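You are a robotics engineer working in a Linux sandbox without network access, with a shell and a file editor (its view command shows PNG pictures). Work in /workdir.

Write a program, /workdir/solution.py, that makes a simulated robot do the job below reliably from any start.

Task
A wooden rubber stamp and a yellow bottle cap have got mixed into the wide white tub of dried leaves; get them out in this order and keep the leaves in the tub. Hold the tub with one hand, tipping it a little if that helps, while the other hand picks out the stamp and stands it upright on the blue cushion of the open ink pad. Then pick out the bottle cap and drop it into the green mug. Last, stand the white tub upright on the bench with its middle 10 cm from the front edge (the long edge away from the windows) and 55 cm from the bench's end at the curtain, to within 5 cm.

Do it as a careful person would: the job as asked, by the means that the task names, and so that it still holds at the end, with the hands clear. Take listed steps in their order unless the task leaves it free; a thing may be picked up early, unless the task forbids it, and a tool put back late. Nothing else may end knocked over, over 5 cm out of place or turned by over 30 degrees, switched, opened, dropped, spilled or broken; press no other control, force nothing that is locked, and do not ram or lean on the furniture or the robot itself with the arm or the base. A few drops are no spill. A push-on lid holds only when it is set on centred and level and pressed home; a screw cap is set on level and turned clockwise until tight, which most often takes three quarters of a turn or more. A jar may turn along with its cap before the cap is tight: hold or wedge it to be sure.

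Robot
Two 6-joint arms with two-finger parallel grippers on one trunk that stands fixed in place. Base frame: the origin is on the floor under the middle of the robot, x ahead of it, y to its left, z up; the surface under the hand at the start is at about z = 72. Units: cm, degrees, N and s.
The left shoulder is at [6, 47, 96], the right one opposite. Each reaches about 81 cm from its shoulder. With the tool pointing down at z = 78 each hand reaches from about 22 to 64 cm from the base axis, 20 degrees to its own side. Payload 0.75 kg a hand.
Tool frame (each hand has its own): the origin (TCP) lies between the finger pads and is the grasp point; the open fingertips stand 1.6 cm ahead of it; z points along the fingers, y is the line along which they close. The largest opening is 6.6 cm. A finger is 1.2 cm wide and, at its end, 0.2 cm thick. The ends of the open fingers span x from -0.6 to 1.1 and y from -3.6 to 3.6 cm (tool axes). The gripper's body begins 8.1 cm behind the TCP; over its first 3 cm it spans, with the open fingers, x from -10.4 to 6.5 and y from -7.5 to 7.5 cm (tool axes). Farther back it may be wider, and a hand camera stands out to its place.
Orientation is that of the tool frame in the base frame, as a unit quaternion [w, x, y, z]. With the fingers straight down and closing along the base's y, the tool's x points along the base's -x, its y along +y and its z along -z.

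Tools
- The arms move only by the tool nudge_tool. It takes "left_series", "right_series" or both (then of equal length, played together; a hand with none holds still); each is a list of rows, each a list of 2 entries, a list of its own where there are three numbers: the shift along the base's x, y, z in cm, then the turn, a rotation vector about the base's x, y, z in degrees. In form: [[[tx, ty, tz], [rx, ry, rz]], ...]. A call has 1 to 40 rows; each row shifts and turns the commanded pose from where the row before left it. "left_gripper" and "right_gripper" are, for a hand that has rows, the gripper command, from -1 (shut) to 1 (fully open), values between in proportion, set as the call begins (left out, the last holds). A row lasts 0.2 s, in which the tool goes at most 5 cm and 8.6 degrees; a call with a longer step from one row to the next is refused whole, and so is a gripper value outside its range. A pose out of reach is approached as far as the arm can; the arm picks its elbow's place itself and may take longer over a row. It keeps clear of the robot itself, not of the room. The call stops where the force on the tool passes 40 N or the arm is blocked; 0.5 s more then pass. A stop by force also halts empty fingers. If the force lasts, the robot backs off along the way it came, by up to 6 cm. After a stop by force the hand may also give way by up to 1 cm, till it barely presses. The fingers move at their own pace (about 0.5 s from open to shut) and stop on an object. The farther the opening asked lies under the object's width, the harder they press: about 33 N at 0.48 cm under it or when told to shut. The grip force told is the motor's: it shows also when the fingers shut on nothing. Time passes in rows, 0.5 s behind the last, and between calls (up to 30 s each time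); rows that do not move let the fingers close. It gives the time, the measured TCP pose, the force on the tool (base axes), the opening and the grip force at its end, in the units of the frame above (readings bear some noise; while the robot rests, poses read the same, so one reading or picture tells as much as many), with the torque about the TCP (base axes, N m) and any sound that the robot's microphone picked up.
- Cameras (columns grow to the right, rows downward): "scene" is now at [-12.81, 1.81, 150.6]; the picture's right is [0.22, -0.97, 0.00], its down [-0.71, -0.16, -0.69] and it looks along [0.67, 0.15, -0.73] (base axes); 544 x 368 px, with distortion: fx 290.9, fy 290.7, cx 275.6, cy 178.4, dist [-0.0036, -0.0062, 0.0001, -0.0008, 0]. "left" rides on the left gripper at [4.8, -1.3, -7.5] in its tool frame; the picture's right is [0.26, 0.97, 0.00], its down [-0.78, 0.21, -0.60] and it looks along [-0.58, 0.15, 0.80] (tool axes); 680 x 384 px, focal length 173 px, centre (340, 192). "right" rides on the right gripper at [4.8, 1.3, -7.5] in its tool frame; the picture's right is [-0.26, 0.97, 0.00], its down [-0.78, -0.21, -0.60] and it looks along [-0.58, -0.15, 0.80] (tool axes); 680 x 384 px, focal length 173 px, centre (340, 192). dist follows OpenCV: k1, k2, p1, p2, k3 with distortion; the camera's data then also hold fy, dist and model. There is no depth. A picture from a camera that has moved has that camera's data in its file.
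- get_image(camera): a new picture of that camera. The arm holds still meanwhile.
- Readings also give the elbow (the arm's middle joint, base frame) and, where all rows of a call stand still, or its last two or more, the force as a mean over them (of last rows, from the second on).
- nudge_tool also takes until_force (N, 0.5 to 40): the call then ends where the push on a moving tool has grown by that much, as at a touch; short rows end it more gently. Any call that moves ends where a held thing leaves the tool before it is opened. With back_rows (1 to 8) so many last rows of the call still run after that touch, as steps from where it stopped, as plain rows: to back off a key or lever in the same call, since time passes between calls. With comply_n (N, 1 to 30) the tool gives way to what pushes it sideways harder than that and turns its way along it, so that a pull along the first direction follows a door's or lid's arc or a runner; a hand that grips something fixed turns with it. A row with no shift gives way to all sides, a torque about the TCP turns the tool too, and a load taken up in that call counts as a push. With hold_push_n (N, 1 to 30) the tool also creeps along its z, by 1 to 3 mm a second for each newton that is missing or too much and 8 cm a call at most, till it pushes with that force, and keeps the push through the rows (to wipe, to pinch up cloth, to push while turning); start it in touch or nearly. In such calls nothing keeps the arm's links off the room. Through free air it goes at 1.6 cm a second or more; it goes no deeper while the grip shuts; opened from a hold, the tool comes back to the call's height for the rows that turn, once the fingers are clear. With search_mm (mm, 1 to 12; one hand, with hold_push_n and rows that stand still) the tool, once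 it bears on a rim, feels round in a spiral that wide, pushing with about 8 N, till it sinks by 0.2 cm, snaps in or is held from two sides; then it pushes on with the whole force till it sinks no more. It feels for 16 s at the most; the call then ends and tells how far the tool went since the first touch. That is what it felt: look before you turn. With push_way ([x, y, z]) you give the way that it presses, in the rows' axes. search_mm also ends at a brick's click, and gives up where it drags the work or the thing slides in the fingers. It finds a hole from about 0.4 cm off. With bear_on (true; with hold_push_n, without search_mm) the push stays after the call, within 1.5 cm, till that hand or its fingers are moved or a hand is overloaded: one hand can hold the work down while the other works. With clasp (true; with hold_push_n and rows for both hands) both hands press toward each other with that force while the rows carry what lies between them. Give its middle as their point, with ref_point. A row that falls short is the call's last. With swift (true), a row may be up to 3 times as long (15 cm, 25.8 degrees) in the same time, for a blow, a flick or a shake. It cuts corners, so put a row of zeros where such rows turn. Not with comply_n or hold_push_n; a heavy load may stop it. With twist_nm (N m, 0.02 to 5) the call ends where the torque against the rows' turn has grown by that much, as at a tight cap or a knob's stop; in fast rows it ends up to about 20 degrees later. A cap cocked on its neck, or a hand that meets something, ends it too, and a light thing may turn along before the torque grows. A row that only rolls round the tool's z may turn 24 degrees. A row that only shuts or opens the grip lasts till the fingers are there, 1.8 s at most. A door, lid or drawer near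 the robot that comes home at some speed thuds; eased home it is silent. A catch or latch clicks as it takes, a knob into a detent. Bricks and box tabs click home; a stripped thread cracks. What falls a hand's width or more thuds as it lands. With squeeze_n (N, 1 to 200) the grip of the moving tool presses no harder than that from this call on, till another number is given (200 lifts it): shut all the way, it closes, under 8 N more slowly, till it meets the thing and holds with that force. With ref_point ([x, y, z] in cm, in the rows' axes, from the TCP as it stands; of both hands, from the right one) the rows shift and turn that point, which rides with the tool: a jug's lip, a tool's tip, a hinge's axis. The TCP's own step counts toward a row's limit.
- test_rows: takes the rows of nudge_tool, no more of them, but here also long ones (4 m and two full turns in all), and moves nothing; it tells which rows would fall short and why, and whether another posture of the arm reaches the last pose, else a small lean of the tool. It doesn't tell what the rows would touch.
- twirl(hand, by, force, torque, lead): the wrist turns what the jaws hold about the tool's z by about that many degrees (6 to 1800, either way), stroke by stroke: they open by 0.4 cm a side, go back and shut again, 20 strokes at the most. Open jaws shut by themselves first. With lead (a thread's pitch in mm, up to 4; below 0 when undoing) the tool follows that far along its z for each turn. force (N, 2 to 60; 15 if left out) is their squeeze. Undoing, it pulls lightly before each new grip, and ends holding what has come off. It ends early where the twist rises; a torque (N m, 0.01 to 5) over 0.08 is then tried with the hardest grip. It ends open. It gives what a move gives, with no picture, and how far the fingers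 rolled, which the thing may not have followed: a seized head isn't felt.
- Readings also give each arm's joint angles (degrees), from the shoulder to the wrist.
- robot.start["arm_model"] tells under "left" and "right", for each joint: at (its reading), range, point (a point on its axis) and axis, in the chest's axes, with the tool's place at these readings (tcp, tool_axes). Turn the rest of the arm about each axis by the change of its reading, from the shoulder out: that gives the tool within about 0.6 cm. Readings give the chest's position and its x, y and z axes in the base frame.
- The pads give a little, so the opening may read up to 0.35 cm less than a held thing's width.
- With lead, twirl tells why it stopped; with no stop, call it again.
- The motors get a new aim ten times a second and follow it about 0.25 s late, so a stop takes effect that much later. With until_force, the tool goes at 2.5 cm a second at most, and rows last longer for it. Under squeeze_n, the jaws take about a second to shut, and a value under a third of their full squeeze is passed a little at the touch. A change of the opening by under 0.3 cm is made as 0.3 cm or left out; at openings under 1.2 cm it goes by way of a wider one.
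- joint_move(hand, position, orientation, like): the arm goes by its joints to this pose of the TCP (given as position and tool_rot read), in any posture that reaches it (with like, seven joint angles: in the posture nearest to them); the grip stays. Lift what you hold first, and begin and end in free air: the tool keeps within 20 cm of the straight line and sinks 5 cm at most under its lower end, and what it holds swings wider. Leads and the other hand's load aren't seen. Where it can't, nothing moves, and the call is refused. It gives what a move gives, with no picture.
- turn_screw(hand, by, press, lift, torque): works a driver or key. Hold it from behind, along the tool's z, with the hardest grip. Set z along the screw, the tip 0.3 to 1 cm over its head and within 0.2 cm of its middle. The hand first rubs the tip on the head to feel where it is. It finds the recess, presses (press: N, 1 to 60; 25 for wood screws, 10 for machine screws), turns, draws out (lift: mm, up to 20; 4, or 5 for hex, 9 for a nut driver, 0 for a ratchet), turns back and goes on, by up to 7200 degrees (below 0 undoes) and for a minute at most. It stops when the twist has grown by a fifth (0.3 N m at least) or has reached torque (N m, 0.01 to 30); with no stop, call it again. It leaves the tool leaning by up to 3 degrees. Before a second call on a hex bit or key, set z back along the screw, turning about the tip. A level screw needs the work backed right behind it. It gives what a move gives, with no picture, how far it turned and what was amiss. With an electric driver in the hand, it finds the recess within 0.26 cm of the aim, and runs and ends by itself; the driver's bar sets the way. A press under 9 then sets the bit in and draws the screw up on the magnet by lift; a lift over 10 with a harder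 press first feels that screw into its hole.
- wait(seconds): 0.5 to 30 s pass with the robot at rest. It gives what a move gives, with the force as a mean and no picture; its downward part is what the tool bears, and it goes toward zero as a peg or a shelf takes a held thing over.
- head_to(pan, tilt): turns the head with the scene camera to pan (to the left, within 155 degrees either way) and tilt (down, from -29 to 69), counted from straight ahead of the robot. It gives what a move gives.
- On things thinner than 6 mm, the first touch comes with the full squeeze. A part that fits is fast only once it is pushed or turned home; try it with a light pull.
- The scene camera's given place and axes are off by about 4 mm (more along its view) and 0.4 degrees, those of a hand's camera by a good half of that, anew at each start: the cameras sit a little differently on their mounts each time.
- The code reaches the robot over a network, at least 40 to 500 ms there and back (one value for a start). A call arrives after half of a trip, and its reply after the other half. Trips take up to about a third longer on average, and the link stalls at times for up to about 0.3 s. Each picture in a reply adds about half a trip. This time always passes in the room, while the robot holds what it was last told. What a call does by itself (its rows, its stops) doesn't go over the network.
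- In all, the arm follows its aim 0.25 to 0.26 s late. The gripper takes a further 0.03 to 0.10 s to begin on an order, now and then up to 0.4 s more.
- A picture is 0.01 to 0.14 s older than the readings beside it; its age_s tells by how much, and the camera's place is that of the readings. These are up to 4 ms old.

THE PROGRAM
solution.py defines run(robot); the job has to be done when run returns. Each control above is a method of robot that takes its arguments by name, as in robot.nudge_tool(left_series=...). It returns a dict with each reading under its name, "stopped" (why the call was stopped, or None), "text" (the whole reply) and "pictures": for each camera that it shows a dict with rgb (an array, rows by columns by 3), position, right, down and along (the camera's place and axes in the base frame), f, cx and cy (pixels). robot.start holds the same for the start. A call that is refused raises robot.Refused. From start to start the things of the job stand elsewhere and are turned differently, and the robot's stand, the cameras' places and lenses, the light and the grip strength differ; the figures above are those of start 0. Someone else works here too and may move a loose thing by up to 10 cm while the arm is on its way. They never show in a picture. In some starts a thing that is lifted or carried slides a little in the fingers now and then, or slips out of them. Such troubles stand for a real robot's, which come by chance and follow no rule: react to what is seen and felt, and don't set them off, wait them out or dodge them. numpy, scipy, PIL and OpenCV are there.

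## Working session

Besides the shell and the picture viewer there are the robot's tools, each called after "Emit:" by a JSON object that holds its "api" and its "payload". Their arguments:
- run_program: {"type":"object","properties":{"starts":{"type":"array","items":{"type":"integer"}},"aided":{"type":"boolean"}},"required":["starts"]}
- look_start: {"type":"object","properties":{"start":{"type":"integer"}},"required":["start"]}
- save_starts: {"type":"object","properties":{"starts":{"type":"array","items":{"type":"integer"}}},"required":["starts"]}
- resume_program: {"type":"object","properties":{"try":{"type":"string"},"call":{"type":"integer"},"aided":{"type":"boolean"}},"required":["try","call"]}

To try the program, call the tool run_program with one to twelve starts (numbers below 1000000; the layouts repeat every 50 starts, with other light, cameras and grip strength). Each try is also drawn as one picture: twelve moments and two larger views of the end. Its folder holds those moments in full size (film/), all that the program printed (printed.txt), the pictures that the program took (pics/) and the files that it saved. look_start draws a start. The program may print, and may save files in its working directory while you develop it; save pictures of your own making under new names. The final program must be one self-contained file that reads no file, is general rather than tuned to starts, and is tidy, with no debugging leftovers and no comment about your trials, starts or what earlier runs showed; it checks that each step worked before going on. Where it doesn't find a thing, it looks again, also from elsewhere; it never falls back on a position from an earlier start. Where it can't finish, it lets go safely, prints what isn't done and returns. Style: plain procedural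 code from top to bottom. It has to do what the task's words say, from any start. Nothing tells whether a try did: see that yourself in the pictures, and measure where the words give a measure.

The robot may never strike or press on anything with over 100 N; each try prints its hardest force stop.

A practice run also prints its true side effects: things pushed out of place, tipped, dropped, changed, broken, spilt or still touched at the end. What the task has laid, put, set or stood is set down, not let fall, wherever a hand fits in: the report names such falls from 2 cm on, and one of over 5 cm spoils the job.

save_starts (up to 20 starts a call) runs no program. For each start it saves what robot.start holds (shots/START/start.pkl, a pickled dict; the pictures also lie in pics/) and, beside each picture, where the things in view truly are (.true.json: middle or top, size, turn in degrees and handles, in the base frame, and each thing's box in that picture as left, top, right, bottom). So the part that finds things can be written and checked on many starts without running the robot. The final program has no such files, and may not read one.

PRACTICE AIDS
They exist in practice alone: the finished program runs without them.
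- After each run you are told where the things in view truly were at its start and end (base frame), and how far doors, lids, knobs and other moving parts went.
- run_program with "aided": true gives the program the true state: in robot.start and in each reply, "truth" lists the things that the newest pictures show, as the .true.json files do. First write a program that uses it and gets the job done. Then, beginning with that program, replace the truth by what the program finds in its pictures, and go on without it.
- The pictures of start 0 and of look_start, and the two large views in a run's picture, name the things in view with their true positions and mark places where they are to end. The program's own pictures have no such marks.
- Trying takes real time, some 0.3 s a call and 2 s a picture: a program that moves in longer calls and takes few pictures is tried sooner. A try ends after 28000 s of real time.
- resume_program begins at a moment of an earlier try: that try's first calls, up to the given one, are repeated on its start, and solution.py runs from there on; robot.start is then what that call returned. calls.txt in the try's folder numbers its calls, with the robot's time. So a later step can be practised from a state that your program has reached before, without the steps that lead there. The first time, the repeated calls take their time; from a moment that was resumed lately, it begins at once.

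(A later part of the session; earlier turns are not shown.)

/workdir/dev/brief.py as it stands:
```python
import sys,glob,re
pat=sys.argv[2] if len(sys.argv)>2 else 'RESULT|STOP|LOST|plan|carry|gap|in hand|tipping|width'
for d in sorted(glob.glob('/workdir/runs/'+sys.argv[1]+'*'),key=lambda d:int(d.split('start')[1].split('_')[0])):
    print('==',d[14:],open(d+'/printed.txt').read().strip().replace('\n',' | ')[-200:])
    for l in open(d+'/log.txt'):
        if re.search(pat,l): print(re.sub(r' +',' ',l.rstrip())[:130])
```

```bash
cd /workdir; cat src/50_looking.py; python dev/leaves.py 045; python dev/brief.py 045 "tipping"
```

```text
# ----------------------------------------------------------------------------------- looking

def take_view(job, camera):
    picture = job.robot.get_image(camera=camera)['pictures'][camera]
    job.pictures.append(picture)  #D
    if camera == 'scene':
        return view_of(picture)
    tool = pose_now(job, camera)
    view = view_of(picture, tool @ inverse(read_pose(job, camera)))
    view.fingers = [apply(inverse(view.camera) @ tool, finger_points(opening_of(job, camera), [side]))
                    for side in (-1, 1)]
    return view


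def learn_offsets(job, hand, seen, expected, doubt):
    """Correct the joint readings by a level thing of known height that the hand's camera saw.

    This is a Kalman step; `doubt` tells how well the thing's place, height and tilt are known.
    Gives the change of the hand's pose.
    """
    joints, before = joints_now(job, hand), pose_now(job, hand)
    tried = tool_pose(hand, joints + np.vstack([np.zeros(6), np.eye(6)])) @ inverse(before) @ seen
    values = np.hstack([place_of(tried), np.degrees(tried[:, :2, 2])])
    slopes, error = (values[1:] - values[0]).T, np.r_[expected, 0, 0] - values[0]
    drift = 0.15 + 0.012 * abs(joints - job.learnt_at[hand]) * (JOINT_DOUBT / 2)
    spread = job.spread[hand] + np.diag(drift ** 2)
    total = slopes @ spread @ slopes.T + np.diag(np.array(doubt)[[0, 0, 1, 2, 2]] ** 2)
    if error[:2] @ np.linalg.solve(total[:2, :2], error[:2]) > 12:   # the thing has been moved
        total[:2, :2] += 100 * np.eye(2)
    gain = spread @ slopes.T @ np.linalg.inv(total)
    job.offset[hand] = job.offset[hand] + gain @ error
    job.spread[hand], job.learnt_at[hand] = spread - gain @ slopes @ spread, joints
    note(job, '      learn', hand, 'err', error, 'offs', job.offset[hand])  #D
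    return pose_now(job, hand) @ inverse(before)


def update(job, name, pose):
    """Note where a thing stands now, level and turned as before; gives how far it has moved."""
    old = getattr(job, name)
    step = (place_of(pose) - place_of(old)) * (1, 1, 0)
    new = at(step) @ old
    if name == 'pad':
        new = new @ turn('z', wrap(yaw_of(pose) - yaw_of(old), 180))
    for thing in ('stamp', 'cap'):
        if name == 'tub' and in_tub(job, getattr(job, thing)):
            setattr(job, thing, at(step) @ getattr(job, thing))
    setattr(job, name, new)
    return norm(step)


def see(job, hand, name, least=0.37):
    """Take a view with a hand's camera and find the tub, the pad or the mug in it.

    The view tells where the thing was found, if it was, and how far it had moved.
    """
    view, expected = take_view(job, hand), place_of(getattr(job, name))
    for span in (3, 12):
        pose, share = find_outline(view, name, expected, span, by_hand=True)
        note(job, '   see', hand, name, 'pic', len(job.pictures) - 1, place_of(pose) - expected, 'share', share)  #D
        if share >= least:
            doubt = {'tub': (0.25, 0.05, 0.4), 'pad': (0.8, 0.15, 2.0), 'mug': (0.8, 0.2, 2.0)}[name]
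            change = learn_offsets(job, hand, pose, expected, doubt)
            view.camera, view.found = change @ view.camera, change @ pose
            view.moved = update(job, name, view.found)
            draw(job, view, [apply(view.found, OUTLINES[name][1][0])], name)  #D
            break
    else:  #D
        draw(job, view, [], 'no ' + name)  #D
    return view


def survey(job, camera='scene'):
    """Look for the tub, the pad and the mug, near their last places first; gives the view."""
    view = take_view(job, camera)
    view.names = []
    for name in OUTLINES:
        old = getattr(job, name)
        areas = [] if old is None else [(place_of(old), 13, 0.5)]
        for around, span, enough in areas + [((41, 0), (21, 50), 0.25 if name == 'pad' and not areas else 0.55)]:
            pose, share = find_outline(view, name, np.array(around), span, camera != 'scene')
            note(job, 'survey', name, place_of(pose), 'share', share)  #D
            if share >= enough:
                view.names.append(name)
                break
        pose = shift(*place_of(pose)[:2], BENCH + OUTLINES[name][2]) @ turn('z', yaw_of(pose))
        if name not in view.names or areas and norm(place_of(pose) - place_of(old)) < 1.8:
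            continue
        if name == 'pad':
            job.pad = with_lid(view, pose)
        elif name == 'mug':
            job.mug = with_handle(view, pose)
        elif old is None:
            job.tub = pose
        else:
            update(job, name, pose)
    draw(job, view, [apply(getattr(job, n), OUTLINES[n][1][0]) for n in view.names], 'survey')  #D
    return view


def find_things(job, wanted):
    """With both hands out of the way, look until the wanted things have been seen.

    Gives the scene camera's last view.
    """
    for hand in HANDS:
        park(job, hand)
    missing = set(wanted)
    for pan in (0, 15, -15):
        job.state = job.robot.head_to(pan=pan, tilt=52)
        view = survey(job)
        missing -= set(view.names)
        if not missing:
            return view
    for hand in HANDS:
        travel(job, hand, plan_view(job, hand, np.array([33, 15 * SIDE[hand], BENCH]), 24))
        missing -= set(survey(job, hand).names)
        park(job, hand)
        if not missing:
            return view
    raise Unfinished('the ' + ' and the '.join(sorted(missing)) + ' could not be found')


def look_at(job, hand, name, distance, steep=20):
    """Bring a hand's camera over the tub, the pad or the mug, and find it; gives the view."""
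    for attempt in range(4):
        target = place_of(getattr(job, name))
        travel(job, hand, plan_view(job, hand, target, distance + 3 * (attempt // 2), steep))
        view = see(job, hand, name)
        if view.moved < 2.5:
            return view
        if view.found is None and attempt > 0:
            park(job, hand)
        survey(job)
    raise Unfinished('the ' + name + ' was not found from close by')


def brightness(view):
    return cv2.GaussianBlur(view.rgb[..., 0].astype(np.float32), (0, 0), 0.7)


def find_end(job, view):
    """The y of the bench's end at the curtain, where the floor shows beyond it."""
    x, y, _ = place_of(job.tub)
    xs, ys = np.arange(x - 22, x + 8, 0.5), np.arange(y + 30, y + 80, 0.25)
    for pan in (15, 30, 45):
        end, votes = first_step(top_view(view, brightness(view), xs, ys, BENCH), ys)
        note(job, 'end', end, votes)  #D
        if votes >= 10:
            return end
        job.state = job.robot.head_to(pan=pan, tilt=52)
        view = take_view(job, 'scene')
        job.state = job.robot.head_to(pan=0, tilt=52)
    raise Unfinished("the bench's end was not found")


def find_front(job):
    """The x of the bench's front edge, measured in a hand's view that also shows the tub."""
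    first = 'left' if place_of(job.tub)[1] > 0 else 'right'
    for hand, back in ((first, 7), (OTHER[first], 7), (first, 12), (OTHER[first], 10)):
        set_fingers(job, hand, RIM_OPENING)
        poses = (at(place_of(job.tub) - (back, 0, 0)) @ pointing(-80 * SIDE[hand], np.arange(12, 40, 4))
                 @ shift(-2.5, 0, -11))
        travel(job, hand, poses[(strain(hand, poses) < 0.3).argmax()])
        view = see(job, hand, 'tub')
        x, y, _ = place_of(job.tub)
        xs, ys = np.arange(x - 7, x - 40, -0.25), np.arange(y - 25, y + 25, 0.5)
        front, votes = first_step(top_view(view, brightness(view), xs, ys, BENCH).T, xs)
        note(job, 'front', front, votes)  #D
        draw(job, view, [] if front is None else [np.array([[front, v, BENCH] for v in ys[::2]])], 'front')  #D
        if view.found is not None and votes >= 10:
            return front
        find_things(job, ['tub'])
    raise Unfinished("the bench's front edge was not found")


def ground_under(job, x, y):
    """The height of what a small thing rests on at a spot."""
    in_the_tub = np.hypot(x - job.tub[0, 3], y - job.tub[1, 3]) < TUB_RADIUS
    on_the_pad = (abs(place_of(inverse(job.pad) @ shift(x, y, 0))[..., :2]) < (5.5, 3.6)).all(-1)
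    return BENCH + TUB_FLOOR * in_the_tub + CUSHION_HEIGHT * on_the_pad


def lying_cap(job, x, y):
    """The cap's pose at a spot: flat, but near the tub's wall it rides up and leans inward."""
    out = np.stack([x, y], -1) - place_of(job.tub)[:2]
    radius = norm(out) * (norm(out) < TUB_RADIUS)
    rise, lean = (np.interp(radius, (2.5, 3.1, 3.9), values) for values in ((0, 0.9, 1.7), (0, 45, 72)))
    return (shift(x, y, ground_under(job, x, y) + CAP_HEIGHT / 2 + rise)
            @ turn('z', azimuth(out)) @ turn('y', -lean))


def fallen_stamp(job, x, y, heading, tilt, spin, gap):
    """The pose of a stamp that lies or leans with its middle over a spot and a gap below it."""
    pose = turn('z', heading) @ turn('y', tilt) @ turn('z', spin) @ shift(0, 0, 2.5)
    lowest = np.minimum(apply(pose, STAMP_POINTS)[..., 2].min(-1), pose[..., 2, 3] - KNOB_RADIUS)
    return shift(x, y, ground_under(job, x, y) + gap - lowest) @ pose


def nearest_thing(job, spot):
    return min(OUTLINES, key=lambda name: norm((place_of(getattr(job, name)) - spot)[:2]))


def find_cap(job, hand, view, spot):
    """The cap's middle near a spot, as a level pose, or None."""
    fit = fit_solid([view], 'cap', lambda x, y: lying_cap(job, spot[0] + x, spot[1] + y), (4, 4),
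                    in_leaves=in_tub(job, at(spot)))
    note(job, '   cap', place_of(fit.pose), 'from tub', place_of(fit.pose)[:2] - place_of(job.tub)[:2], 'share', fit.share, 'score', fit.score)  #D
    draw(job, view, [apply(fit.pose, part) for part in CAP_PARTS], 'cap', True)  #D
    return at(place_of(fit.pose)) if fit.good else None


def find_stamp(job, hand, view, spot):
    """The stamp's pose near a spot, or None. One that may have fallen is seen from two sides."""
    def standing(x, y, yaw):
        x, y = spot[0] + x, spot[1] + y
        return shift(x, y, ground_under(job, x, y) + KNOB_HEIGHT) @ turn('z', yaw)

    def fallen(x, y, heading, tilt, spin, gap):
        return fallen_stamp(job, spot[0] + x, spot[1] + y, heading, tilt + 60, spin, gap + 0.3)

    views, in_leaves = [view], in_tub(job, at(spot))
    for second in (False, True):
        if second:
            travel(job, hand, plan_view(job, hand, np.r_[spot[:2], BENCH + 4], 13, steep=30, apart=12))
            views.append(see(job, hand, nearest_thing(job, spot)))
        fit = fit_solid(views, 'stamp', standing, (3.5, 3.5, 90), 1500, in_leaves=in_leaves)
        other = fit_solid(views, 'stamp', fallen, (3.5, 3.5, 180, 50, 90, 0.3), 6000, in_leaves=in_leaves)
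        note(job, '   stamp up', place_of(fit.pose), yaw_of(fit.pose), 'share', fit.share, 'score', fit.score, '| fallen', place_of(other.pose), tilt_of(other.pose), other.share, other.score)  #D
        upright = fit.score > (0.88 if in_leaves else 0.8) * other.score or tilt_of(other.pose) < 15
        fit = fit if upright else other
        draw(job, views[-1], [apply(fit.pose, part) for part in STAMP_PARTS], 'stamp', True)  #D
        if not fit.good or upright and (in_leaves or fit.share > 0.75):
            break
    return fit.pose if fit.good else None


def inspect(job, hand, name, spot):
    """Look from above for the stamp or the cap near a spot; gives its pose or None."""
    park(job, OTHER[hand])
    near = nearest_thing(job, spot)
    if near != 'mug' and norm((place_of(getattr(job, near)) - spot)[:2]) < TUB_RADIUS:
        spot = (spot - place_of(getattr(job, near))) * (near == 'pad')
        view = look_at(job, hand, near, 10 if near == 'tub' else 13)
        spot = spot + place_of(getattr(job, near))
    else:
        travel(job, hand, plan_view(job, hand, np.r_[spot[:2], BENCH + 4], 13))
        view = see(job, hand, near)
        spot = patches(view, SOLIDS[name][0], np.r_[spot[:2], BENCH + 2], 5, 1.5)[0][0]
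    return {'stamp': find_stamp, 'cap': find_cap}[name](job, hand, view, spot)


def locate(job, hand, name):
    """Find the stamp or the cap where it was last, or else wherever the bench shows its colour."""
    last = getattr(job, name)
    pose = None if last is None else inspect(job, hand, name, place_of(last))
    if pose is None:
        setattr(job, name, None)
        view, middle = find_things(job, ['tub']), np.array([job.front + 15, 0, BENCH + 1.5])
        found = patches(view, SOLIDS[name][0], middle, (14, 52), 1.0, count=3)
        note(job, 'patches', name, found)  #D
        for spot in [spot for spot, amount in found if amount > 0.12] + [place_of(job.tub)]:
            pose = inspect(job, hand if spot[1] * SIDE[hand] > -10 else OTHER[hand], name, spot)
            if pose is not None:
                break
    setattr(job, name, pose)
    return pose is not None


def refit(job, hand, name):
    """Correct the place of the stamp or the cap from close by; gives by how much, or None."""
    planned = place_of(getattr(job, name))
    view = see(job, hand, nearest_thing(job, planned))
    old = getattr(job, name)

    def pose_for(x, y, z):
        level = shift(x, y, 0) @ old if name == 'stamp' else lying_cap(job, old[0, 3] + x, old[1, 3] + y)
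        return shift(0, 0, z) @ level

    span = 4.5 if name == 'cap' else 2.5
    fit = fit_solid([view], name, pose_for, (span, span, 1 if view.found is None else 0.2), 1200, prior=10,
                    in_leaves=in_tub(job, old))
    note(job, '   refit', name, place_of(fit.pose) - place_of(old), 'share', fit.share)  #D
    draw(job, view, [apply(fit.pose, part) for part in SOLIDS[name][1]], name, True)  #D
    if not fit.good:
        return None
    setattr(job, name, at(place_of(fit.pose) - place_of(old)) @ old)
    return norm(place_of(fit.pose) - planned)
045_start21 [4] [3] p+0 C [4] [4] p-36 stamp [4] p-0 C [4] [4] p-53 cap [3] [4] p+0 C [3] [3]
045_start23 [2] [3] p-0 C [4] [4] p-29 stamp [4] p-0 C [4] [4] p+52 [3] cap [4] [4] p+0 C [3] [3]
045_start33 [3] [3] p-0 C [2] [2] p+47 stamp [1] p+2 C [1] cap [2] [2] p-0 C [2] [2]
045_start34 [2] [2] p-0 C [4] [4] p+42 stamp [2] p+2 C [3] [2] p-55 cap [3] [2] p-0 C [2] [2]
045_start36 [2] [2] p-36 stamp [1] p-8 C [2] [2] p-56 cap [2] [1] p-0 C [1] [2]
045_start83 [2] [2] p-0 C [2] [3] [3] [5] p-39 stamp [2] p-2 C [3] [2] p-55 cap [2] [3] p+0 C [2] [3]
== 045_start21 Done: the stamp is on the cushion, the cap in the mug and the tub at its place. | time 348.4 pictures 52
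107.1 tipping [76.4 22.3 0.25] 0.07
== 045_start23 Done: the stamp is on the cushion, the cap in the mug and the tub at its place. | time 352.8 pictures 54
131.5 tipping [77.0 26.5 0.00] 0.11
== 045_start33 Done: the stamp is on the cushion, the cap in the mug and the tub at its place. | time 418.8 pictures 54
128.5 tipping [96.3 48.5 0.80] 0.40
== 045_start34 Done: the stamp is on the cushion, the cap in the mug and the tub at its place. | time 354.2 pictures 52
120.9 tipping [76.6 59.2 0.17] 0.54
== 045_start36 Done: the stamp is on the cushion, the cap in the mug and the tub at its place. | time 318.1 pictures 45
 67.0 tipping [64.9 34.1 0.00] 0.20
== 045_start83 Done: the stamp is on the cushion, the cap in the mug and the tub at its place. | time 501.7 pictures 61
180.2 tipping [82.8 9.87 0.11] 0.01
```

Emit:
{"api": "run_program", "payload": {"starts": [33,83,28,39,31,12]}}

```text
start 33: the program ran to its end; ended at 480 s after 244 calls; force stops 0; side effects: none; picture: runs/046_start33/film.png
truly, at the start (base frame, cm): leaf tub middle [44.6, 6.1, 74.8], turned -90.0 degrees; rubber stamp middle [45.6, 6.3, 76.3], turned -89.0 degrees; pad top [32.6, 17.6, 73.4], turned 6.0 degrees; lid middle [42.3, 6.0, 73.0], turned -90.0 degrees; mug middle [41.1, -8.3, 76.7], turned 11.0 degrees; packing bench top [58.5, -6.0, 72.0], turned -90.0 degrees; ink pad middle [32.2, 21.2, 72.8], turned 6.0 degrees; leaf sack middle [72.7, -20.7, 90.8], turned -90.0 degrees
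truly, at the end (base frame, cm): leaf tub middle [32.9, 3.9, 74.8], turned 116.0 degrees; rubber stamp middle [32.1, 17.5, 77.3], turned -173.0 degrees; pad top [32.6, 17.6, 73.4], turned 6.0 degrees; mug middle [41.1, -8.3, 76.7], turned 11.0 degrees; packing bench top [58.5, -6.0, 72.0], turned -90.0 degrees; ink pad middle [32.2, 21.2, 72.8], turned 6.0 degrees; unsealed tea bag middle [59.9, 26.3, 72.5], its own corners [[62.1, 30.3, 72.6], [56.7, 29.6, 72.6], [57.7, 22.7, 72.5], [63.1, 23.4, 72.5]], 100% lying open; crimping iron cord middle [65.3, -34.0, 72.9]; dried leaf middle [64.5, 49.8, 72.4], turned 15.0 degrees
truly, parts that move: crimping iron jaw turns from 16 (shut) to 0 (open) degrees: 16 at the start, 16 to 16 on the way, 16 at the end; scale lid turns from 0 (shut) to 180 (open) degrees: 180 at the start, 180 to 180 on the way, 180 at the end; crimping iron switch slides from 0 (shut) to 7 (open) mm: 7 at the start, 7 to 7 on the way, 7 at the end; scale power key slides from 0 (shut) to 2 (open) mm: -0 at the start, -0 to -0 on the way, -0 at the end; scale tare key slides from 0 (shut) to 2 (open) mm: -0 at the start, -0 to -0 on the way, -0 at the end
Done: the stamp is on the cushion, the cap in the mug and the tub at its place.
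time 480.3 pictures 60

start 83: the program ran to its end; ended at 413 s after 219 calls; force stops 0; side effects: none; picture: runs/046_start83/film.png
truly, at the start (base frame, cm): leaf tub middle [44.6, 6.1, 74.8], turned -90.0 degrees; rubber stamp middle [45.6, 6.3, 76.3], turned -89.0 degrees; pad top [32.6, 17.6, 73.4], turned 6.0 degrees; lid middle [42.3, 6.0, 73.0], turned -90.0 degrees; mug middle [41.1, -8.3, 76.7], turned 11.0 degrees; packing bench top [58.5, -6.0, 72.0], turned -90.0 degrees; ink pad middle [32.2, 21.2, 72.8], turned 6.0 degrees; unsealed tea bag middle [59.9, 26.3, 72.5], its own corners [[62.1, 30.3, 72.6], [56.7, 29.6, 72.6], [57.7, 22.7, 72.5], [63.1, 23.4, 72.5]], 100% lying open; crimping iron jaw middle [60.1, 10.7, 73.5], turned to 16.0 degrees (shut 16.0, open 0.0); mini crimping iron middle [63.2, 8.8, 73.5], turned 93.0 degrees; leaf sack middle [72.7, -20.7, 90.8], turned -90.0 degrees
truly, at the end (base frame, cm): leaf tub middle [32.8, 4.9, 74.8], turned 113.0 degrees; rubber stamp middle [32.1, 17.2, 77.3], turned -173.0 degrees; pad top [32.6, 17.6, 73.4], turned 6.0 degrees; mug middle [41.1, -8.3, 76.7], turned 11.0 degrees; packing bench top [58.5, -6.0, 72.0], turned -90.0 degrees; ink pad middle [32.2, 21.2, 72.8], turned 6.0 degrees; unsealed tea bag middle [59.9, 26.3, 72.5], its own corners [[62.1, 30.3, 72.6], [56.7, 29.6, 72.6], [57.7, 22.7, 72.5], [63.1, 23.4, 72.5]], 100% lying open; crimping iron cord middle [65.3, -34.0, 72.9]; dried leaf middle [64.5, 49.8, 72.4], turned 15.0 degrees
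truly, parts that move: crimping iron jaw turns from 16 (shut) to 0 (open) degrees: 16 at the start, 16 to 16 on the way, 16 at the end; scale lid turns from 0 (shut) to 180 (open) degrees: 180 at the start, 180 to 180 on the way, 180 at the end; crimping iron switch slides from 0 (shut) to 7 (open) mm: 7 at the start, 7 to 7 on the way, 7 at the end; scale power key slides from 0 (shut) to 2 (open) mm: -0 at the start, -0 to -0 on the way, -0 at the end; scale tare key slides from 0 (shut) to 2 (open) mm: -0 at the start, -0 to -0 on the way, -0 at the end
Done: the stamp is on the cushion, the cap in the mug and the tub at its place.
time 412.7 pictures 53

start 28: the program ran to its end; ended at 317 s after 194 calls; force stops 0; side effects: none; picture: runs/046_start28/film.png
truly, at the start (base frame, cm): leaf tub middle [44.6, -3.9, 74.8], turned -90.0 degrees; rubber stamp middle [45.6, -3.7, 76.3], turned -89.0 degrees; pad top [40.8, 19.9, 73.4], turned 87.0 degrees; lid middle [42.3, -4.0, 73.0], turned -90.0 degrees; mug middle [33.3, -28.4, 76.7], turned -97.0 degrees; packing bench top [58.5, -16.0, 72.0], turned -90.0 degrees; ink pad middle [37.2, 20.1, 72.8], turned 87.0 degrees; leaf sack middle [72.7, -30.7, 90.8], turned -90.0 degrees; crimping iron jaw middle [60.1, 0.7, 73.5], turned to 16.0 degrees (shut 16.0, open 0.0); mini crimping iron middle [63.2, -1.2, 73.5], turned 93.0 degrees
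truly, at the end (base frame, cm): leaf tub middle [34.2, -4.6, 74.8], turned -176.0 degrees; rubber stamp middle [41.2, 19.4, 77.3], turned -94.0 degrees; pad top [40.8, 19.9, 73.4], turned 87.0 degrees; lid middle [33.5, -25.1, 73.5], turned -93.0 degrees; mug middle [33.3, -28.4, 76.7], turned -97.0 degrees; packing bench top [58.5, -16.0, 72.0], turned -90.0 degrees; ink pad middle [37.2, 20.1, 72.8], turned 87.0 degrees; crimping iron cord middle [65.3, -44.0, 72.9]; leaf sack middle [72.7, -30.7, 90.8], turned -90.0 degrees; unsealed tea bag middle [59.9, 16.3, 72.5], its own corners [[62.1, 20.3, 72.6], [56.7, 19.6, 72.6], [57.7, 12.7, 72.5], [63.1, 13.4, 72.5]], 100% lying open
truly, parts that move: crimping iron jaw turns from 16 (shut) to 0 (open) degrees: 16 at the start, 16 to 16 on the way, 16 at the end; scale lid turns from 0 (shut) to 180 (open) degrees: 180 at the start, 180 to 180 on the way, 180 at the end; scale power key slides from 0 (shut) to 2 (open) mm: -0 at the start, -0 to -0 on the way, -0 at the end; scale tare key slides from 0 (shut) to 2 (open) mm: -0 at the start, -0 to -0 on the way, -0 at the end; crimping iron switch slides from 0 (shut) to 7 (open) mm: 7 at the start, 7 to 7 on the way, 7 at the end
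Done: the stamp is on the cushion, the cap in the mug and the tub at its place.
time 316.7 pictures 46

start 39: the program ran to its end; ended at 450 s after 220 calls; force stops 0; side effects: none; picture: runs/046_start39/film.png
truly, at the start (base frame, cm): leaf tub middle [44.6, 1.1, 74.8], turned -90.0 degrees; rubber stamp middle [45.6, 1.3, 76.3], turned -89.0 degrees; pad top [31.8, 16.5, 73.4], turned -33.0 degrees; lid middle [42.3, 1.0, 73.0], turned -90.0 degrees; mug middle [38.1, -19.8, 76.7], turned 39.0 degrees; packing bench top [58.5, -11.0, 72.0], turned -90.0 degrees; ink pad middle [33.8, 19.5, 72.8], turned -33.0 degrees; crimping iron jaw middle [60.1, 5.7, 73.5], turned to 16.0 degrees (shut 16.0, open 0.0)
truly, at the end (base frame, cm): leaf tub middle [32.8, -0.1, 74.8], turned 131.0 degrees; rubber stamp middle [31.7, 16.1, 77.3], turned -33.0 degrees; pad top [31.8, 16.4, 73.4], turned -33.0 degrees; mug middle [38.1, -19.8, 76.7], turned 39.0 degrees; packing bench top [58.5, -11.0, 72.0], turned -90.0 degrees; ink pad middle [33.8, 19.4, 72.8], turned -33.0 degrees; crimping iron cord middle [65.2, -39.0, 72.9]; dried leaf middle [64.5, 44.8, 72.4], turned 15.0 degrees; unsealed tea bag middle [59.9, 21.3, 72.5], its own corners [[62.1, 25.3, 72.6], [56.7, 24.6, 72.6], [57.7, 17.6, 72.5], [63.1, 18.4, 72.5]], 100% lying open; leaf sack middle [72.7, -25.7, 90.8], turned -90.0 degrees
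truly, parts that move: crimping iron jaw turns from 16 (shut) to 0 (open) degrees: 16 at the start, 16 to 16 on the way, 16 at the end; scale lid turns from 0 (shut) to 180 (open) degrees: 180 at the start, 180 to 180 on the way, 180 at the end; scale power key slides from 0 (shut) to 2 (open) mm: -0 at the start, -0 to -0 on the way, -0 at the end; scale tare key slides from 0 (shut) to 2 (open) mm: -0 at the start, -0 to -0 on the way, -0 at the end; crimping iron switch slides from 0 (shut) to 7 (open) mm: 7 at the start, 7 to 7 on the way, 7 at the end
Done: the stamp is on the cushion, the cap in the mug and the tub at its place.
time 449.4 pictures 53

start 31: the program ran to its end; ended at 393 s after 225 calls; force stops 0; side effects: none; picture: runs/046_start31/film.png
truly, at the start (base frame, cm): leaf tub middle [49.6, -3.9, 74.8], turned -90.0 degrees; rubber stamp middle [50.6, -3.7, 76.3], turned -89.0 degrees; pad top [50.8, 17.0, 73.4], turned 168.0 degrees; lid middle [47.3, -4.0, 73.0], turned -90.0 degrees; mug middle [51.4, -30.0, 76.7], turned -15.0 degrees; packing bench top [63.5, -16.0, 72.0], turned -90.0 degrees; ink pad middle [50.0, 13.5, 72.8], turned 168.0 degrees; crimping iron jaw middle [65.1, 0.7, 73.5], turned to 16.0 degrees (shut 16.0, open 0.0); unsealed tea bag middle [64.9, 16.3, 72.5], its own corners [[67.1, 20.3, 72.6], [61.7, 19.6, 72.6], [62.7, 12.7, 72.5], [68.1, 13.4, 72.5]], 100% lying open; mini crimping iron middle [68.2, -1.2, 73.5], turned 93.0 degrees
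truly, at the end (base frame, cm): leaf tub middle [37.6, -6.1, 74.8], turned 147.0 degrees; rubber stamp middle [51.4, 17.0, 77.3], turned -16.0 degrees; pad top [50.8, 17.0, 73.4], turned 168.0 degrees; mug middle [51.4, -30.0, 76.7], turned -15.0 degrees; packing bench top [63.5, -16.0, 72.0], turned -90.0 degrees; ink pad middle [50.0, 13.5, 72.8], turned 168.0 degrees
truly, parts that move: crimping iron jaw turns from 16 (shut) to 0 (open) degrees: 16 at the start, 16 to 16 on the way, 16 at the end; scale lid turns from 0 (shut) to 180 (open) degrees: 180 at the start, 180 to 180 on the way, 180 at the end; scale power key slides from 0 (shut) to 2 (open) mm: -0 at the start, -0 to -0 on the way, -0 at the end; scale tare key slides from 0 (shut) to 2 (open) mm: -0 at the start, -0 to -0 on the way, -0 at the end; crimping iron switch slides from 0 (shut) to 7 (open) mm: 7 at the start, 7 to 7 on the way, 7 at the end
Done: the stamp is on the cushion, the cap in the mug and the tub at its place.
time 393.2 pictures 53

start 12: the program ran to its end; ended at 339 s after 183 calls; force stops 0; side effects: none; picture: runs/046_start12/film.png
truly, at the start (base frame, cm): leaf tub middle [44.6, 1.1, 74.8], turned -90.0 degrees; rubber stamp middle [45.6, 1.3, 76.3], turned -89.0 degrees; pad top [34.8, 22.1, 73.4], turned 34.0 degrees; lid middle [42.3, 1.0, 73.0], turned -90.0 degrees; mug middle [49.3, -14.6, 76.7], turned -31.0 degrees; packing bench top [58.5, -11.0, 72.0], turned -90.0 degrees; ink pad middle [32.7, 25.1, 72.8], turned 34.0 degrees; crimping iron jaw middle [60.1, 5.7, 73.5], turned to 16.0 degrees (shut 16.0, open 0.0); mini crimping iron middle [63.2, 3.8, 73.5], turned 93.0 degrees; leaf sack middle [72.7, -25.7, 90.8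], turned -90.0 degrees; unsealed tea bag middle [59.9, 21.3, 72.5], its own corners [[62.1, 25.3, 72.6], [56.7, 24.6, 72.6], [57.7, 17.6, 72.5], [63.1, 18.4, 72.5]], 100% lying open
truly, at the end (base frame, cm): leaf tub middle [33.8, 0.3, 74.8], turned -177.0 degrees; rubber stamp middle [34.1, 22.6, 77.3], turned -146.0 degrees; pad top [34.8, 22.1, 73.4], turned 34.0 degrees; mug middle [49.3, -14.6, 76.7], turned -31.0 degrees; packing bench top [58.5, -11.0, 72.0], turned -90.0 degrees; ink pad middle [32.7, 25.1, 72.8], turned 34.0 degrees; crimping iron cord middle [65.2, -39.0, 72.9]; unsealed tea bag middle [59.9, 21.3, 72.5], its own corners [[62.1, 25.3, 72.6], [56.7, 24.6, 72.6], [57.7, 17.6, 72.5], [63.1, 18.4, 72.5]], 100% lying open; leaf sack middle [72.7, -25.7, 90.8], turned -90.0 degrees
truly, parts that move: crimping iron jaw turns from 16 (shut) to 0 (open) degrees: 16 at the start, 16 to 16 on the way, 16 at the end; scale lid turns from 0 (shut) to 180 (open) degrees: 180 at the start, 180 to 180 on the way, 180 at the end; crimping iron switch slides from 0 (shut) to 7 (open) mm: 7 at the start, 7 to 7 on the way, 7 at the end; scale power key slides from 0 (shut) to 2 (open) mm: -0 at the start, -0 to -0 on the way, -0 at the end; scale tare key slides from 0 (shut) to 2 (open) mm: -0 at the start, -0 to -0 on the way, -0 at the end
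Done: the stamp is on the cushion, the cap in the mug and the tub at its place.
time 339.3 pictures 46
```

```bash
cd /workdir; python dev/brief.py 046 "RESULT|STOP|LOST|BLOCK|plan|carry|gap|drop|tipping"; python dev/leaves.py 046; grep -n "" runs/046_start28/log.txt | sed -n 1,400p | grep -n "pic\b" | head -50
```

```text
== 046_start12 Done: the stamp is on the cushion, the cap in the mug and the tub at its place. | time 339.3 pictures 46
 19.7 RESULT stamp [-3.19 -23.3 5.20] 56.2 0.00
 19.7 plan stamp True 1.15 [7.90 37.4 12.3 0.00 0.30 0.85 0.06 -82.7 51.0 0.15 0.00 0.00]
 63.6 replan stamp 1.44 [10.7 38.5 11.4 0.00 0.30 0.75 -0.12 -66.1 -48.4 0.83 0.00 0.00]
 68.7 gap 1.21 off [0.02 0.01 0.14]
 73.2 tipping [67.9 37.3 1.74] 1.87
118.3 RESULT stamp [-0.48 0.78 6.20] 0.07 0.00
135.4 plan cap True 65.5 [22.2 0.00 0.46 -0.50 -25.9 51.0 0.99 0.00 0.00 0.00]
135.4 plan moved cap 0.66 [9.32 19.1 0.88 0.09 -13.4 -57.3 0.25 -9.49 -8.28 -93.8]
135.4 carry hand=right grip=[-116.0 -0.01 0.02] end=[35.2 -7.67] yaw=-93.8 bow=-0.04 price=0.00
190.3 plan cap True 0.17 [0.01 19.2 0.77 0.00 -18.2 -55.5 0.46 0.00 0.00 0.00]
231.3 replan cap 0.32 [14.3 17.1 0.78 -0.03 -7.76 9.93 0.84 0.00 0.00 0.00]
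240.3 gap 0.86 off [0.36 -0.10 0.10]
245.7 tipping [-102.9 -0.00 0.00] 0.00
266.2 drop [0.11 -0.17 -0.24] 179.7
281.8 RESULT cap in mug 0.80
289.6 RESULT tub [1.02 -7.87] goal [34.1 -0.07]
289.6 carry hand=right grip=[-8.55 0.00 0.79] end=[34.1 -0.07] yaw=-0.15 bow=-0.01 price=0.00
331.2 RESULT tub [0.13 0.18] goal [34.1 -0.07]
335.0 RESULT stamp [-0.26 0.92 6.20] -0.05 0.00
== 046_start28 Done: the stamp is on the cushion, the cap in the mug and the tub at its place. | time 316.7 pictures 46
 29.1 RESULT stamp [-23.4 -5.93 5.20] 1.27 0.00
 29.1 plan stamp True 1.63 [-164.2 39.7 17.2 0.00 0.30 0.44 0.71 -132.1 -34.1 0.83 0.00 0.00]
 64.0 replan stamp 2.34 [-163.1 39.2 19.2 0.00 0.30 0.44 1.35 -129.7 -50.2 1.00 0.00 0.00]
 69.3 gap 1.62 off [-0.15 0.07 0.05]
 73.1 tipping [44.0 54.7 0.00] 0.94
113.5 RESULT stamp [-0.55 -0.38 6.20] -0.17 0.00
130.0 plan cap True 25.9 [-39.7 6.70 0.97 -0.50 -4.87 55.4 0.86 0.00 0.00 0.00]
130.0 plan moved cap 0.32 [1.84 23.6 0.79 0.00 -17.8 -55.3 0.26 -3.98 -2.61 -79.3]
130.0 carry hand=right grip=[-95.5 -2.33 0.30] end=[40.9 -5.98] yaw=-79.5 bow=-1.50 price=0.01
182.9 plan cap True 0.31 [-1.68 21.1 0.98 -0.01 -19.7 -55.0 0.33 0.00 0.00 0.00]
219.8 replan cap 0.44 [-3.85 21.7 0.56 0.05 184.8 8.45 0.52 0.00 0.00 0.00]
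228.0 gap 1.08 off [0.55 0.08 -0.21]
232.8 tipping [-96.0 32.3 0.83] 0.18
254.0 drop [-0.16 -0.00 -0.17] 179.7
267.5 RESULT cap in mug 0.82
273.9 RESULT tub [7.58 -2.46] goal [33.4 -4.33]
273.9 carry hand=right grip=[-28.9 -0.06 0.82] end=[33.4 -4.33] yaw=0.28 bow=0.00 price=0.00
307.1 RESULT tub [0.18 0.01] goal [33.4 -4.33]
311.5 RESULT stamp [-0.43 -0.39 6.20] -1.12 0.00
== 046_start31 Done: the stamp is on the cushion, the cap in the mug and the tub at its place. | time 393.2 pictures 53
 30.9 RESULT stamp [-4.04 20.5 5.20] -74.8 0.00
 30.9 plan stamp True 5.94 [15.7 43.6 23.6 0.00 0.30 0.96 1.36 -145.9 -35.7 0.65 0.00 0.00]
 30.9 plan moved stamp 0.91 [-49.0 26.9 5.99 0.00 0.30 1.00 0.88 -168.4 -51.1 0.97 -12.0 8.57]
 30.9 carry hand=right grip=[-111.8 2.25 1.00] end=[37.5 5.17] yaw=0.05 bow=0.80 price=0.00
 87.6 RESULT stamp [9.19 14.5 5.20] -81.4 0.00
 87.6 plan stamp True 0.47 [137.0 25.2 1.32 0.00 0.30 0.33 -1.21 -89.9 40.4 0.16 0.00 0.00]
127.1 replan stamp 0.43 [137.4 24.9 4.62 0.00 0.30 0.13 -0.62 -86.8 51.5 0.19 0.00 0.00]
133.3 gap 2.09 off [0.00 0.23 -0.01]
137.1 tipping [90.2 60.9 0.69] 0.81
179.2 RESULT stamp [-0.68 -0.01 6.20] -5.22 0.00
192.1 plan cap True 26.4 [-40.0 28.8 0.76 0.19 -36.7 54.1 0.61 0.00 0.00 0.00]
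192.1 plan moved cap 0.76 [0.27 23.8 0.70 0.03 -16.7 -51.3 0.57 -3.49 -2.63 -127.6]
192.1 carry hand=left grip=[163.2 -3.41 0.03] end=[34.5 2.32] yaw=-127.5 bow=-1.49 price=0.01
254.2 plan cap True 2.07 [-18.4 17.0 0.99 0.08 -35.8 -57.5 0.32 0.00 0.00 0.00]
293.9 replan cap 1.23 [-37.5 14.0 0.84 -0.14 -7.82 3.76 0.72 0.00 0.00 0.00]
299.7 gap 1.20 off [-0.06 0.18 0.08]
304.4 tipping [-165.2 24.7 0.02] 0.08
323.2 drop [-0.20 0.00 -0.14] 179.9
336.9 RESULT cap in mug 0.83
346.6 RESULT tub [-2.40 6.23] goal [37.4 -4.65]
346.6 carry hand=right grip=[-37.2 -0.07 0.20] end=[37.4 -4.65] yaw=-0.04 bow=0.00 price=0.00
382.3 RESULT tub [0.00 -0.16] goal [37.4 -4.65]
387.3 RESULT stamp [-0.67 -0.12 6.20] -3.03 0.00
== 046_start33 Done: the stamp is on the cushion, the cap in the mug and the tub at its place. | time 480.3 pictures 60
 18.6 RESULT stamp [11.4 -12.7 5.20] 83.5 0.00
 18.6 plan stamp True 2.55 [-11.7 44.9 -0.36 0.00 0.30 0.75 2.99 -63.6 26.6 0.60 0.00 0.00]
 18.6 plan moved stamp 1.24 [-26.4 34.0 -8.62 0.00 0.30 0.99 3.77 -86.7 46.0 0.42 -4.41 1.42]
 18.6 carry hand=left grip=[135.3 -0.38 0.56] end=[40.0 6.83] yaw=0.01 bow=0.04 price=0.00
 68.8 RESULT stamp [6.77 -10.4 5.20] 83.5 0.00
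 68.8 plan stamp True 1.14 [148.6 28.9 -12.5 0.00 0.30 0.01 1.75 -85.4 45.5 0.45 0.00 0.00]
110.0 replan stamp 1.16 [151.3 31.5 -11.7 0.00 0.30 0.39 0.89 -183.3 -26.3 0.21 0.00 0.00]
116.7 gap 2.02 off [0.00 -0.05 0.23]
121.1 tipping [82.2 54.9 1.04] 0.83
172.4 RESULT stamp [-0.56 -0.09 6.20] 0.61 0.00
190.8 plan cap True 107.1 [-40.0 17.1 0.64 0.32 -34.6 55.1 0.95 0.00 0.00 0.00]
190.8 plan moved cap 4.31 [-5.35 17.3 0.63 0.32 -26.1 -55.2 0.02 -9.50 -9.86 -129.8]
190.8 carry hand=left grip=[-146.3 1.40 0.63] end=[30.0 -2.73] yaw=-129.8 bow=-0.45 price=0.08
265.6 plan cap True 3.38 [-6.63 18.2 0.78 -0.09 -28.9 -55.0 0.44 0.00 0.00 0.00]
265.6 plan moved cap 1.89 [19.6 14.7 0.73 -0.01 0.23 -50.6 0.34 0.07 -0.44 -30.4]
265.6 carry hand=right grip=[39.6 0.35 0.57] end=[29.9 -2.77] yaw=-30.2 bow=-0.13 price=0.01
314.2 plan cap True 1.29 [21.0 14.7 0.72 -0.16 -0.99 -54.4 0.09 0.00 0.00 0.00]
359.2 replan cap 1.23 [20.2 14.8 0.62 -0.10 -26.8 -5.33 0.06 0.00 0.00 0.00]
368.1 gap 0.37 off [-0.41 -0.27 0.27]
373.7 tipping [-63.3 -62.4 1.10] 0.66
398.6 drop [0.21 0.17 0.17] 177.2
413.6 RESULT cap in mug 0.78
425.4 RESULT tub [-3.12 -6.61] goal [32.9 3.71]
425.4 carry hand=right grip=[53.4 0.04 0.85] end=[32.9 3.71] yaw=-0.16 bow=-0.01 price=0.00
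470.9 RESULT tub [-0.01 0.15] goal [32.9 3.71]
475.2 RESULT stamp [-0.52 0.00 6.20] 0.01 0.00
== 046_start39 Done: the stamp is on the cushion, the cap in the mug and the tub at its place. | time 449.4 pictures 53
 20.2 RESULT stamp [20.0 -5.40 5.20] -58.3 0.00
 20.2 plan stamp True 2.24 [-167.0 41.1 28.1 0.00 0.30 0.84 4.86 -148.7 -39.7 0.65 0.00 0.00]
 20.2 plan moved stamp 1.08 [126.7 18.9 1.00 0.00 0.30 0.61 -1.09 -93.6 47.6 0.22 -6.55 4.80]
 20.2 carry hand=left grip=[114.6 -0.04 0.93] end=[38.5 6.13] yaw=-0.01 bow=-0.04 price=0.00
 75.7 RESULT stamp [11.9 -4.30 5.20] -49.3 0.00
 75.7 plan stamp True 0.61 [-58.5 22.8 2.42 0.00 0.30 0.25 -1.60 -95.3 42.4 0.48 0.00 0.00]
125.5 replan stamp 0.32 [-58.6 22.9 2.44 0.00 0.30 0.07 -1.78 -76.0 -35.4 0.64 0.00 0.00]
133.9 gap 1.90 off [0.10 0.12 -0.08]
138.4 tipping [84.9 40.2 0.41] 0.27
185.4 RESULT stamp [0.01 -0.51 6.20] -2.32 0.00
200.8 plan cap True 111.3 [-4.09 3.77 0.74 0.50 -42.3 -39.9 0.59 0.00 0.00 0.00]
200.8 plan moved cap 1.02 [0.19 24.0 0.55 -0.05 -16.7 -51.3 0.91 1.55 -8.78 -153.4]
200.8 carry hand=left grip=[-128.7 4.00 0.69] end=[40.2 -1.91] yaw=-148.5 bow=3.72 price=0.60
282.4 plan cap True 0.40 [0.72 21.4 0.75 -0.08 -15.6 -52.0 0.18 0.00 0.00 0.00]
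325.6 replan cap 0.98 [-3.53 21.9 0.79 -0.00 -134.8 6.02 0.57 0.00 0.00 0.00]
334.2 gap 1.08 off [0.08 0.22 0.05]
339.9 tipping [172.9 2.16 0.01] 0.00
362.6 drop [0.05 0.04 0.09] 179.9
378.0 RESULT cap in mug 0.82
388.5 RESULT tub [7.17 -1.97] goal [33.2 0.30]
388.5 carry hand=right grip=[55.4 -0.04 0.22] end=[33.2 0.30] yaw=0.23 bow=0.00 price=0.00
439.5 RESULT tub [-0.09 -0.16] goal [33.2 0.30]
444.2 RESULT stamp [0.02 -0.37 6.20] -0.77 0.00
== 046_start83 Done: the stamp is on the cushion, the cap in the mug and the tub at its place. | time 412.7 pictures 53
 17.8 RESULT stamp [11.5 -12.8 5.20] 84.9 0.00
 17.8 plan stamp True 3.31 [-14.5 45.0 -1.16 0.00 0.30 0.71 4.70 -65.2 27.4 0.65 0.00 0.00]
 17.8 plan moved stamp 1.53 [-21.3 38.3 -6.73 0.00 0.30 0.50 2.90 -164.1 -36.1 0.34 -4.40 2.65]
 17.8 carry hand=left grip=[135.7 -0.08 0.10] end=[40.6 8.83] yaw=-0.00 bow=-0.02 price=0.00
 68.0 RESULT stamp [7.46 -9.49 5.20] 86.4 0.00
 68.0 plan stamp True 1.62 [-26.3 37.3 -9.58 0.00 0.30 0.54 2.96 -163.9 -38.7 0.17 0.00 0.00]
108.9 replan stamp 1.94 [-29.7 36.4 -12.6 0.00 0.30 0.55 2.05 -127.8 47.1 0.04 0.00 0.00]
116.5 gap 0.69 off [-0.02 -0.38 0.79]
121.0 tipping [89.3 2.86 0.00] 0.00
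162.4 RESULT stamp [-0.50 -0.31 6.20] 0.75 0.00
179.9 plan cap True 109.8 [-40.0 17.2 0.94 0.26 -33.6 56.0 0.59 0.00 0.00 0.00]
179.9 plan moved cap 1.93 [8.15 20.1 0.97 0.00 -14.0 -55.6 0.00 -9.87 -9.60 -138.2]
179.9 carry hand=left grip=[-143.9 1.45 0.87] end=[30.8 -1.61] yaw=-138.0 bow=-0.12 price=0.01
255.4 plan cap True 1.20 [1.84 17.0 0.78 0.03 -18.5 -54.9 0.20 0.00 0.00 0.00]
299.4 replan cap 1.23 [10.1 18.1 0.72 0.00 135.1 -2.94 0.83 0.00 0.00 0.00]
308.5 gap 0.82 off [0.00 -0.13 0.11]
313.8 tipping [-56.4 -55.1 1.01] 0.68
336.2 drop [0.06 0.05 -0.07] 179.7
350.8 RESULT cap in mug 0.84
362.4 RESULT tub [-3.34 -5.55] goal [34.0 5.01]
362.4 carry hand=left grip=[-94.1 0.07 0.09] end=[34.0 5.01] yaw=0.20 bow=0.04 price=0.00
403.8 RESULT tub [0.13 -0.16] goal [34.0 5.01]
407.9 RESULT stamp [-0.48 -0.42 6.20] 1.75 0.00
046_start12 [1] [1] p+51 stamp [4] p-0 C [5] [5] p-56 stamp cap [3] [4] p+0 C [4] [4]
046_start28 [3] [4] p-34 stamp [6] p-2 C [4] [5] p-55 stamp cap [5] [5] p-0 C [4] [4]
046_start31 [1] [1] p+2 C [1] [1] p+40 stamp [1] p-3 C [1] [1] p-58 stamp cap [1] [1] p-0 C [1] [1]
046_start33 [3] [2] p-0 C [3] [3] p+46 stamp [2] p+1 C [1] [1] p+0 C [1] [2] p-54 stamp cap [2] [2] p+0 C [2] [2]
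046_start39 [0] [0] p-0 C [0] [0] p+42 stamp [0] p+4 C [0] [0] p-52 stamp cap [0] [0] p-0 C [0] [0]
046_start83 [1] [2] p-0 C [1] [2] p-39 stamp [2] p+1 C [2] [2] p-55 stamp cap [2] [2] p+0 C [2] [2]
8:8: 16.1    see right tub pic 1 [-0.48 -0.69 -0.60] share 0.93
14:14: 29.1    see left tub pic 2 [-0.67 -1.57 0.42] share 0.86
26:26: 45.2    see right tub pic 4 [0.66 -0.95 -0.20] share 0.85
28:28: 46.8    see right tub pic 5 [-0.05 -0.07 -0.10] share 0.71
41:41: 64.0    see left tub pic 7 [-0.07 -0.28 -0.06] share 0.81
45:45: 65.9    see left tub pic 8 [-0.15 0.15 0.14] share 0.44
56:56: 91.2    see left pad pic 12 [-0.44 -0.13 -0.75] share 0.92
69:69:113.5    see left pad pic 15 [0.23 -0.20 0.03] share 0.76
76:76:130.0    see right tub pic 16 [0.34 0.37 0.52] share 0.95
87:87:143.0    see right tub pic 18 [-1.19 -0.36 -0.05] share 0.91
90:90:145.8    see right tub pic 19 [0.03 0.11 -0.01] share 0.83
114:114:182.9    see right tub pic 23 [0.43 0.81 0.13] share 0.93
126:126:199.1    see left tub pic 25 [-0.34 -0.62 0.25] share 0.93
128:128:200.8    see left tub pic 26 [0.27 -0.08 -0.10] share 0.55
142:142:219.8    see right tub pic 28 [-0.46 -1.23 -0.37] share 0.54
147:147:223.8    see right tub pic 29 [-0.04 -0.09 0.00] share 0.58
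158:158:248.0    see right mug pic 33 [-0.32 -1.44 -0.27] share 0.71
161:161:251.1    see right mug pic 34 [0.41 0.08 0.37] share 0.64
166:166:254.0    see right mug pic 35 [-0.04 0.09 0.17] share 0.69
173:173:267.5    see right mug pic 36 [-0.07 -0.07 -0.25] share 0.93
186:186:280.2    see right tub pic 39 [0.77 0.33 0.18] share 0.94
189:189:282.9    see right tub pic 40 [-0.01 0.14 0.09] share 0.71
213:213:311.5    see left pad pic 45 [-0.83 0.12 -0.13] share 0.82
```

```bash
cd /workdir; cat > dev/t31.py <<'E'
import sys,pickle,glob,re,cv2,numpy as np
rows=[]
for d in sorted(glob.glob('/workdir/runs/%s_start*'%sys.argv[1])):
    L=open(d+'/log.txt').read().splitlines(); P=pickle.load(open(d+'/log.pkl','rb'))['pictures']
    i=[k for k,l in enumerate(L) if 'see right mug' in l or 'see left mug' in l]
    idx=[int(re.search(r'pic (\d+)',L[k]).group(1)) for k in i]
    ims=[]
    for j in (idx[0]-2,idx[0]-1,idx[0],idx[-1]):
        im=P[j]['rgb'][40:300,200:480] if j!=idx[-1] else P[j]['rgb'][20:280,200:480]
        im=cv2.resize(im,None,fx=1.3,fy=1.3,interpolation=cv2.INTER_CUBIC); cv2.putText(im,d[-2:]+' '+str(j),(3,20),0,0.7,(255,255,0),2); ims.append(im)
    rows.append(np.hstack(ims))
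cv2.imwrite('/tmp/m.png',np.vstack(rows[:3])[...,::-1]); cv2.imwrite('/tmp/m2.png',np.vstack(rows[3:])[...,::-1])
E
python dev/t31.py 046
```

```text
(no output)
```

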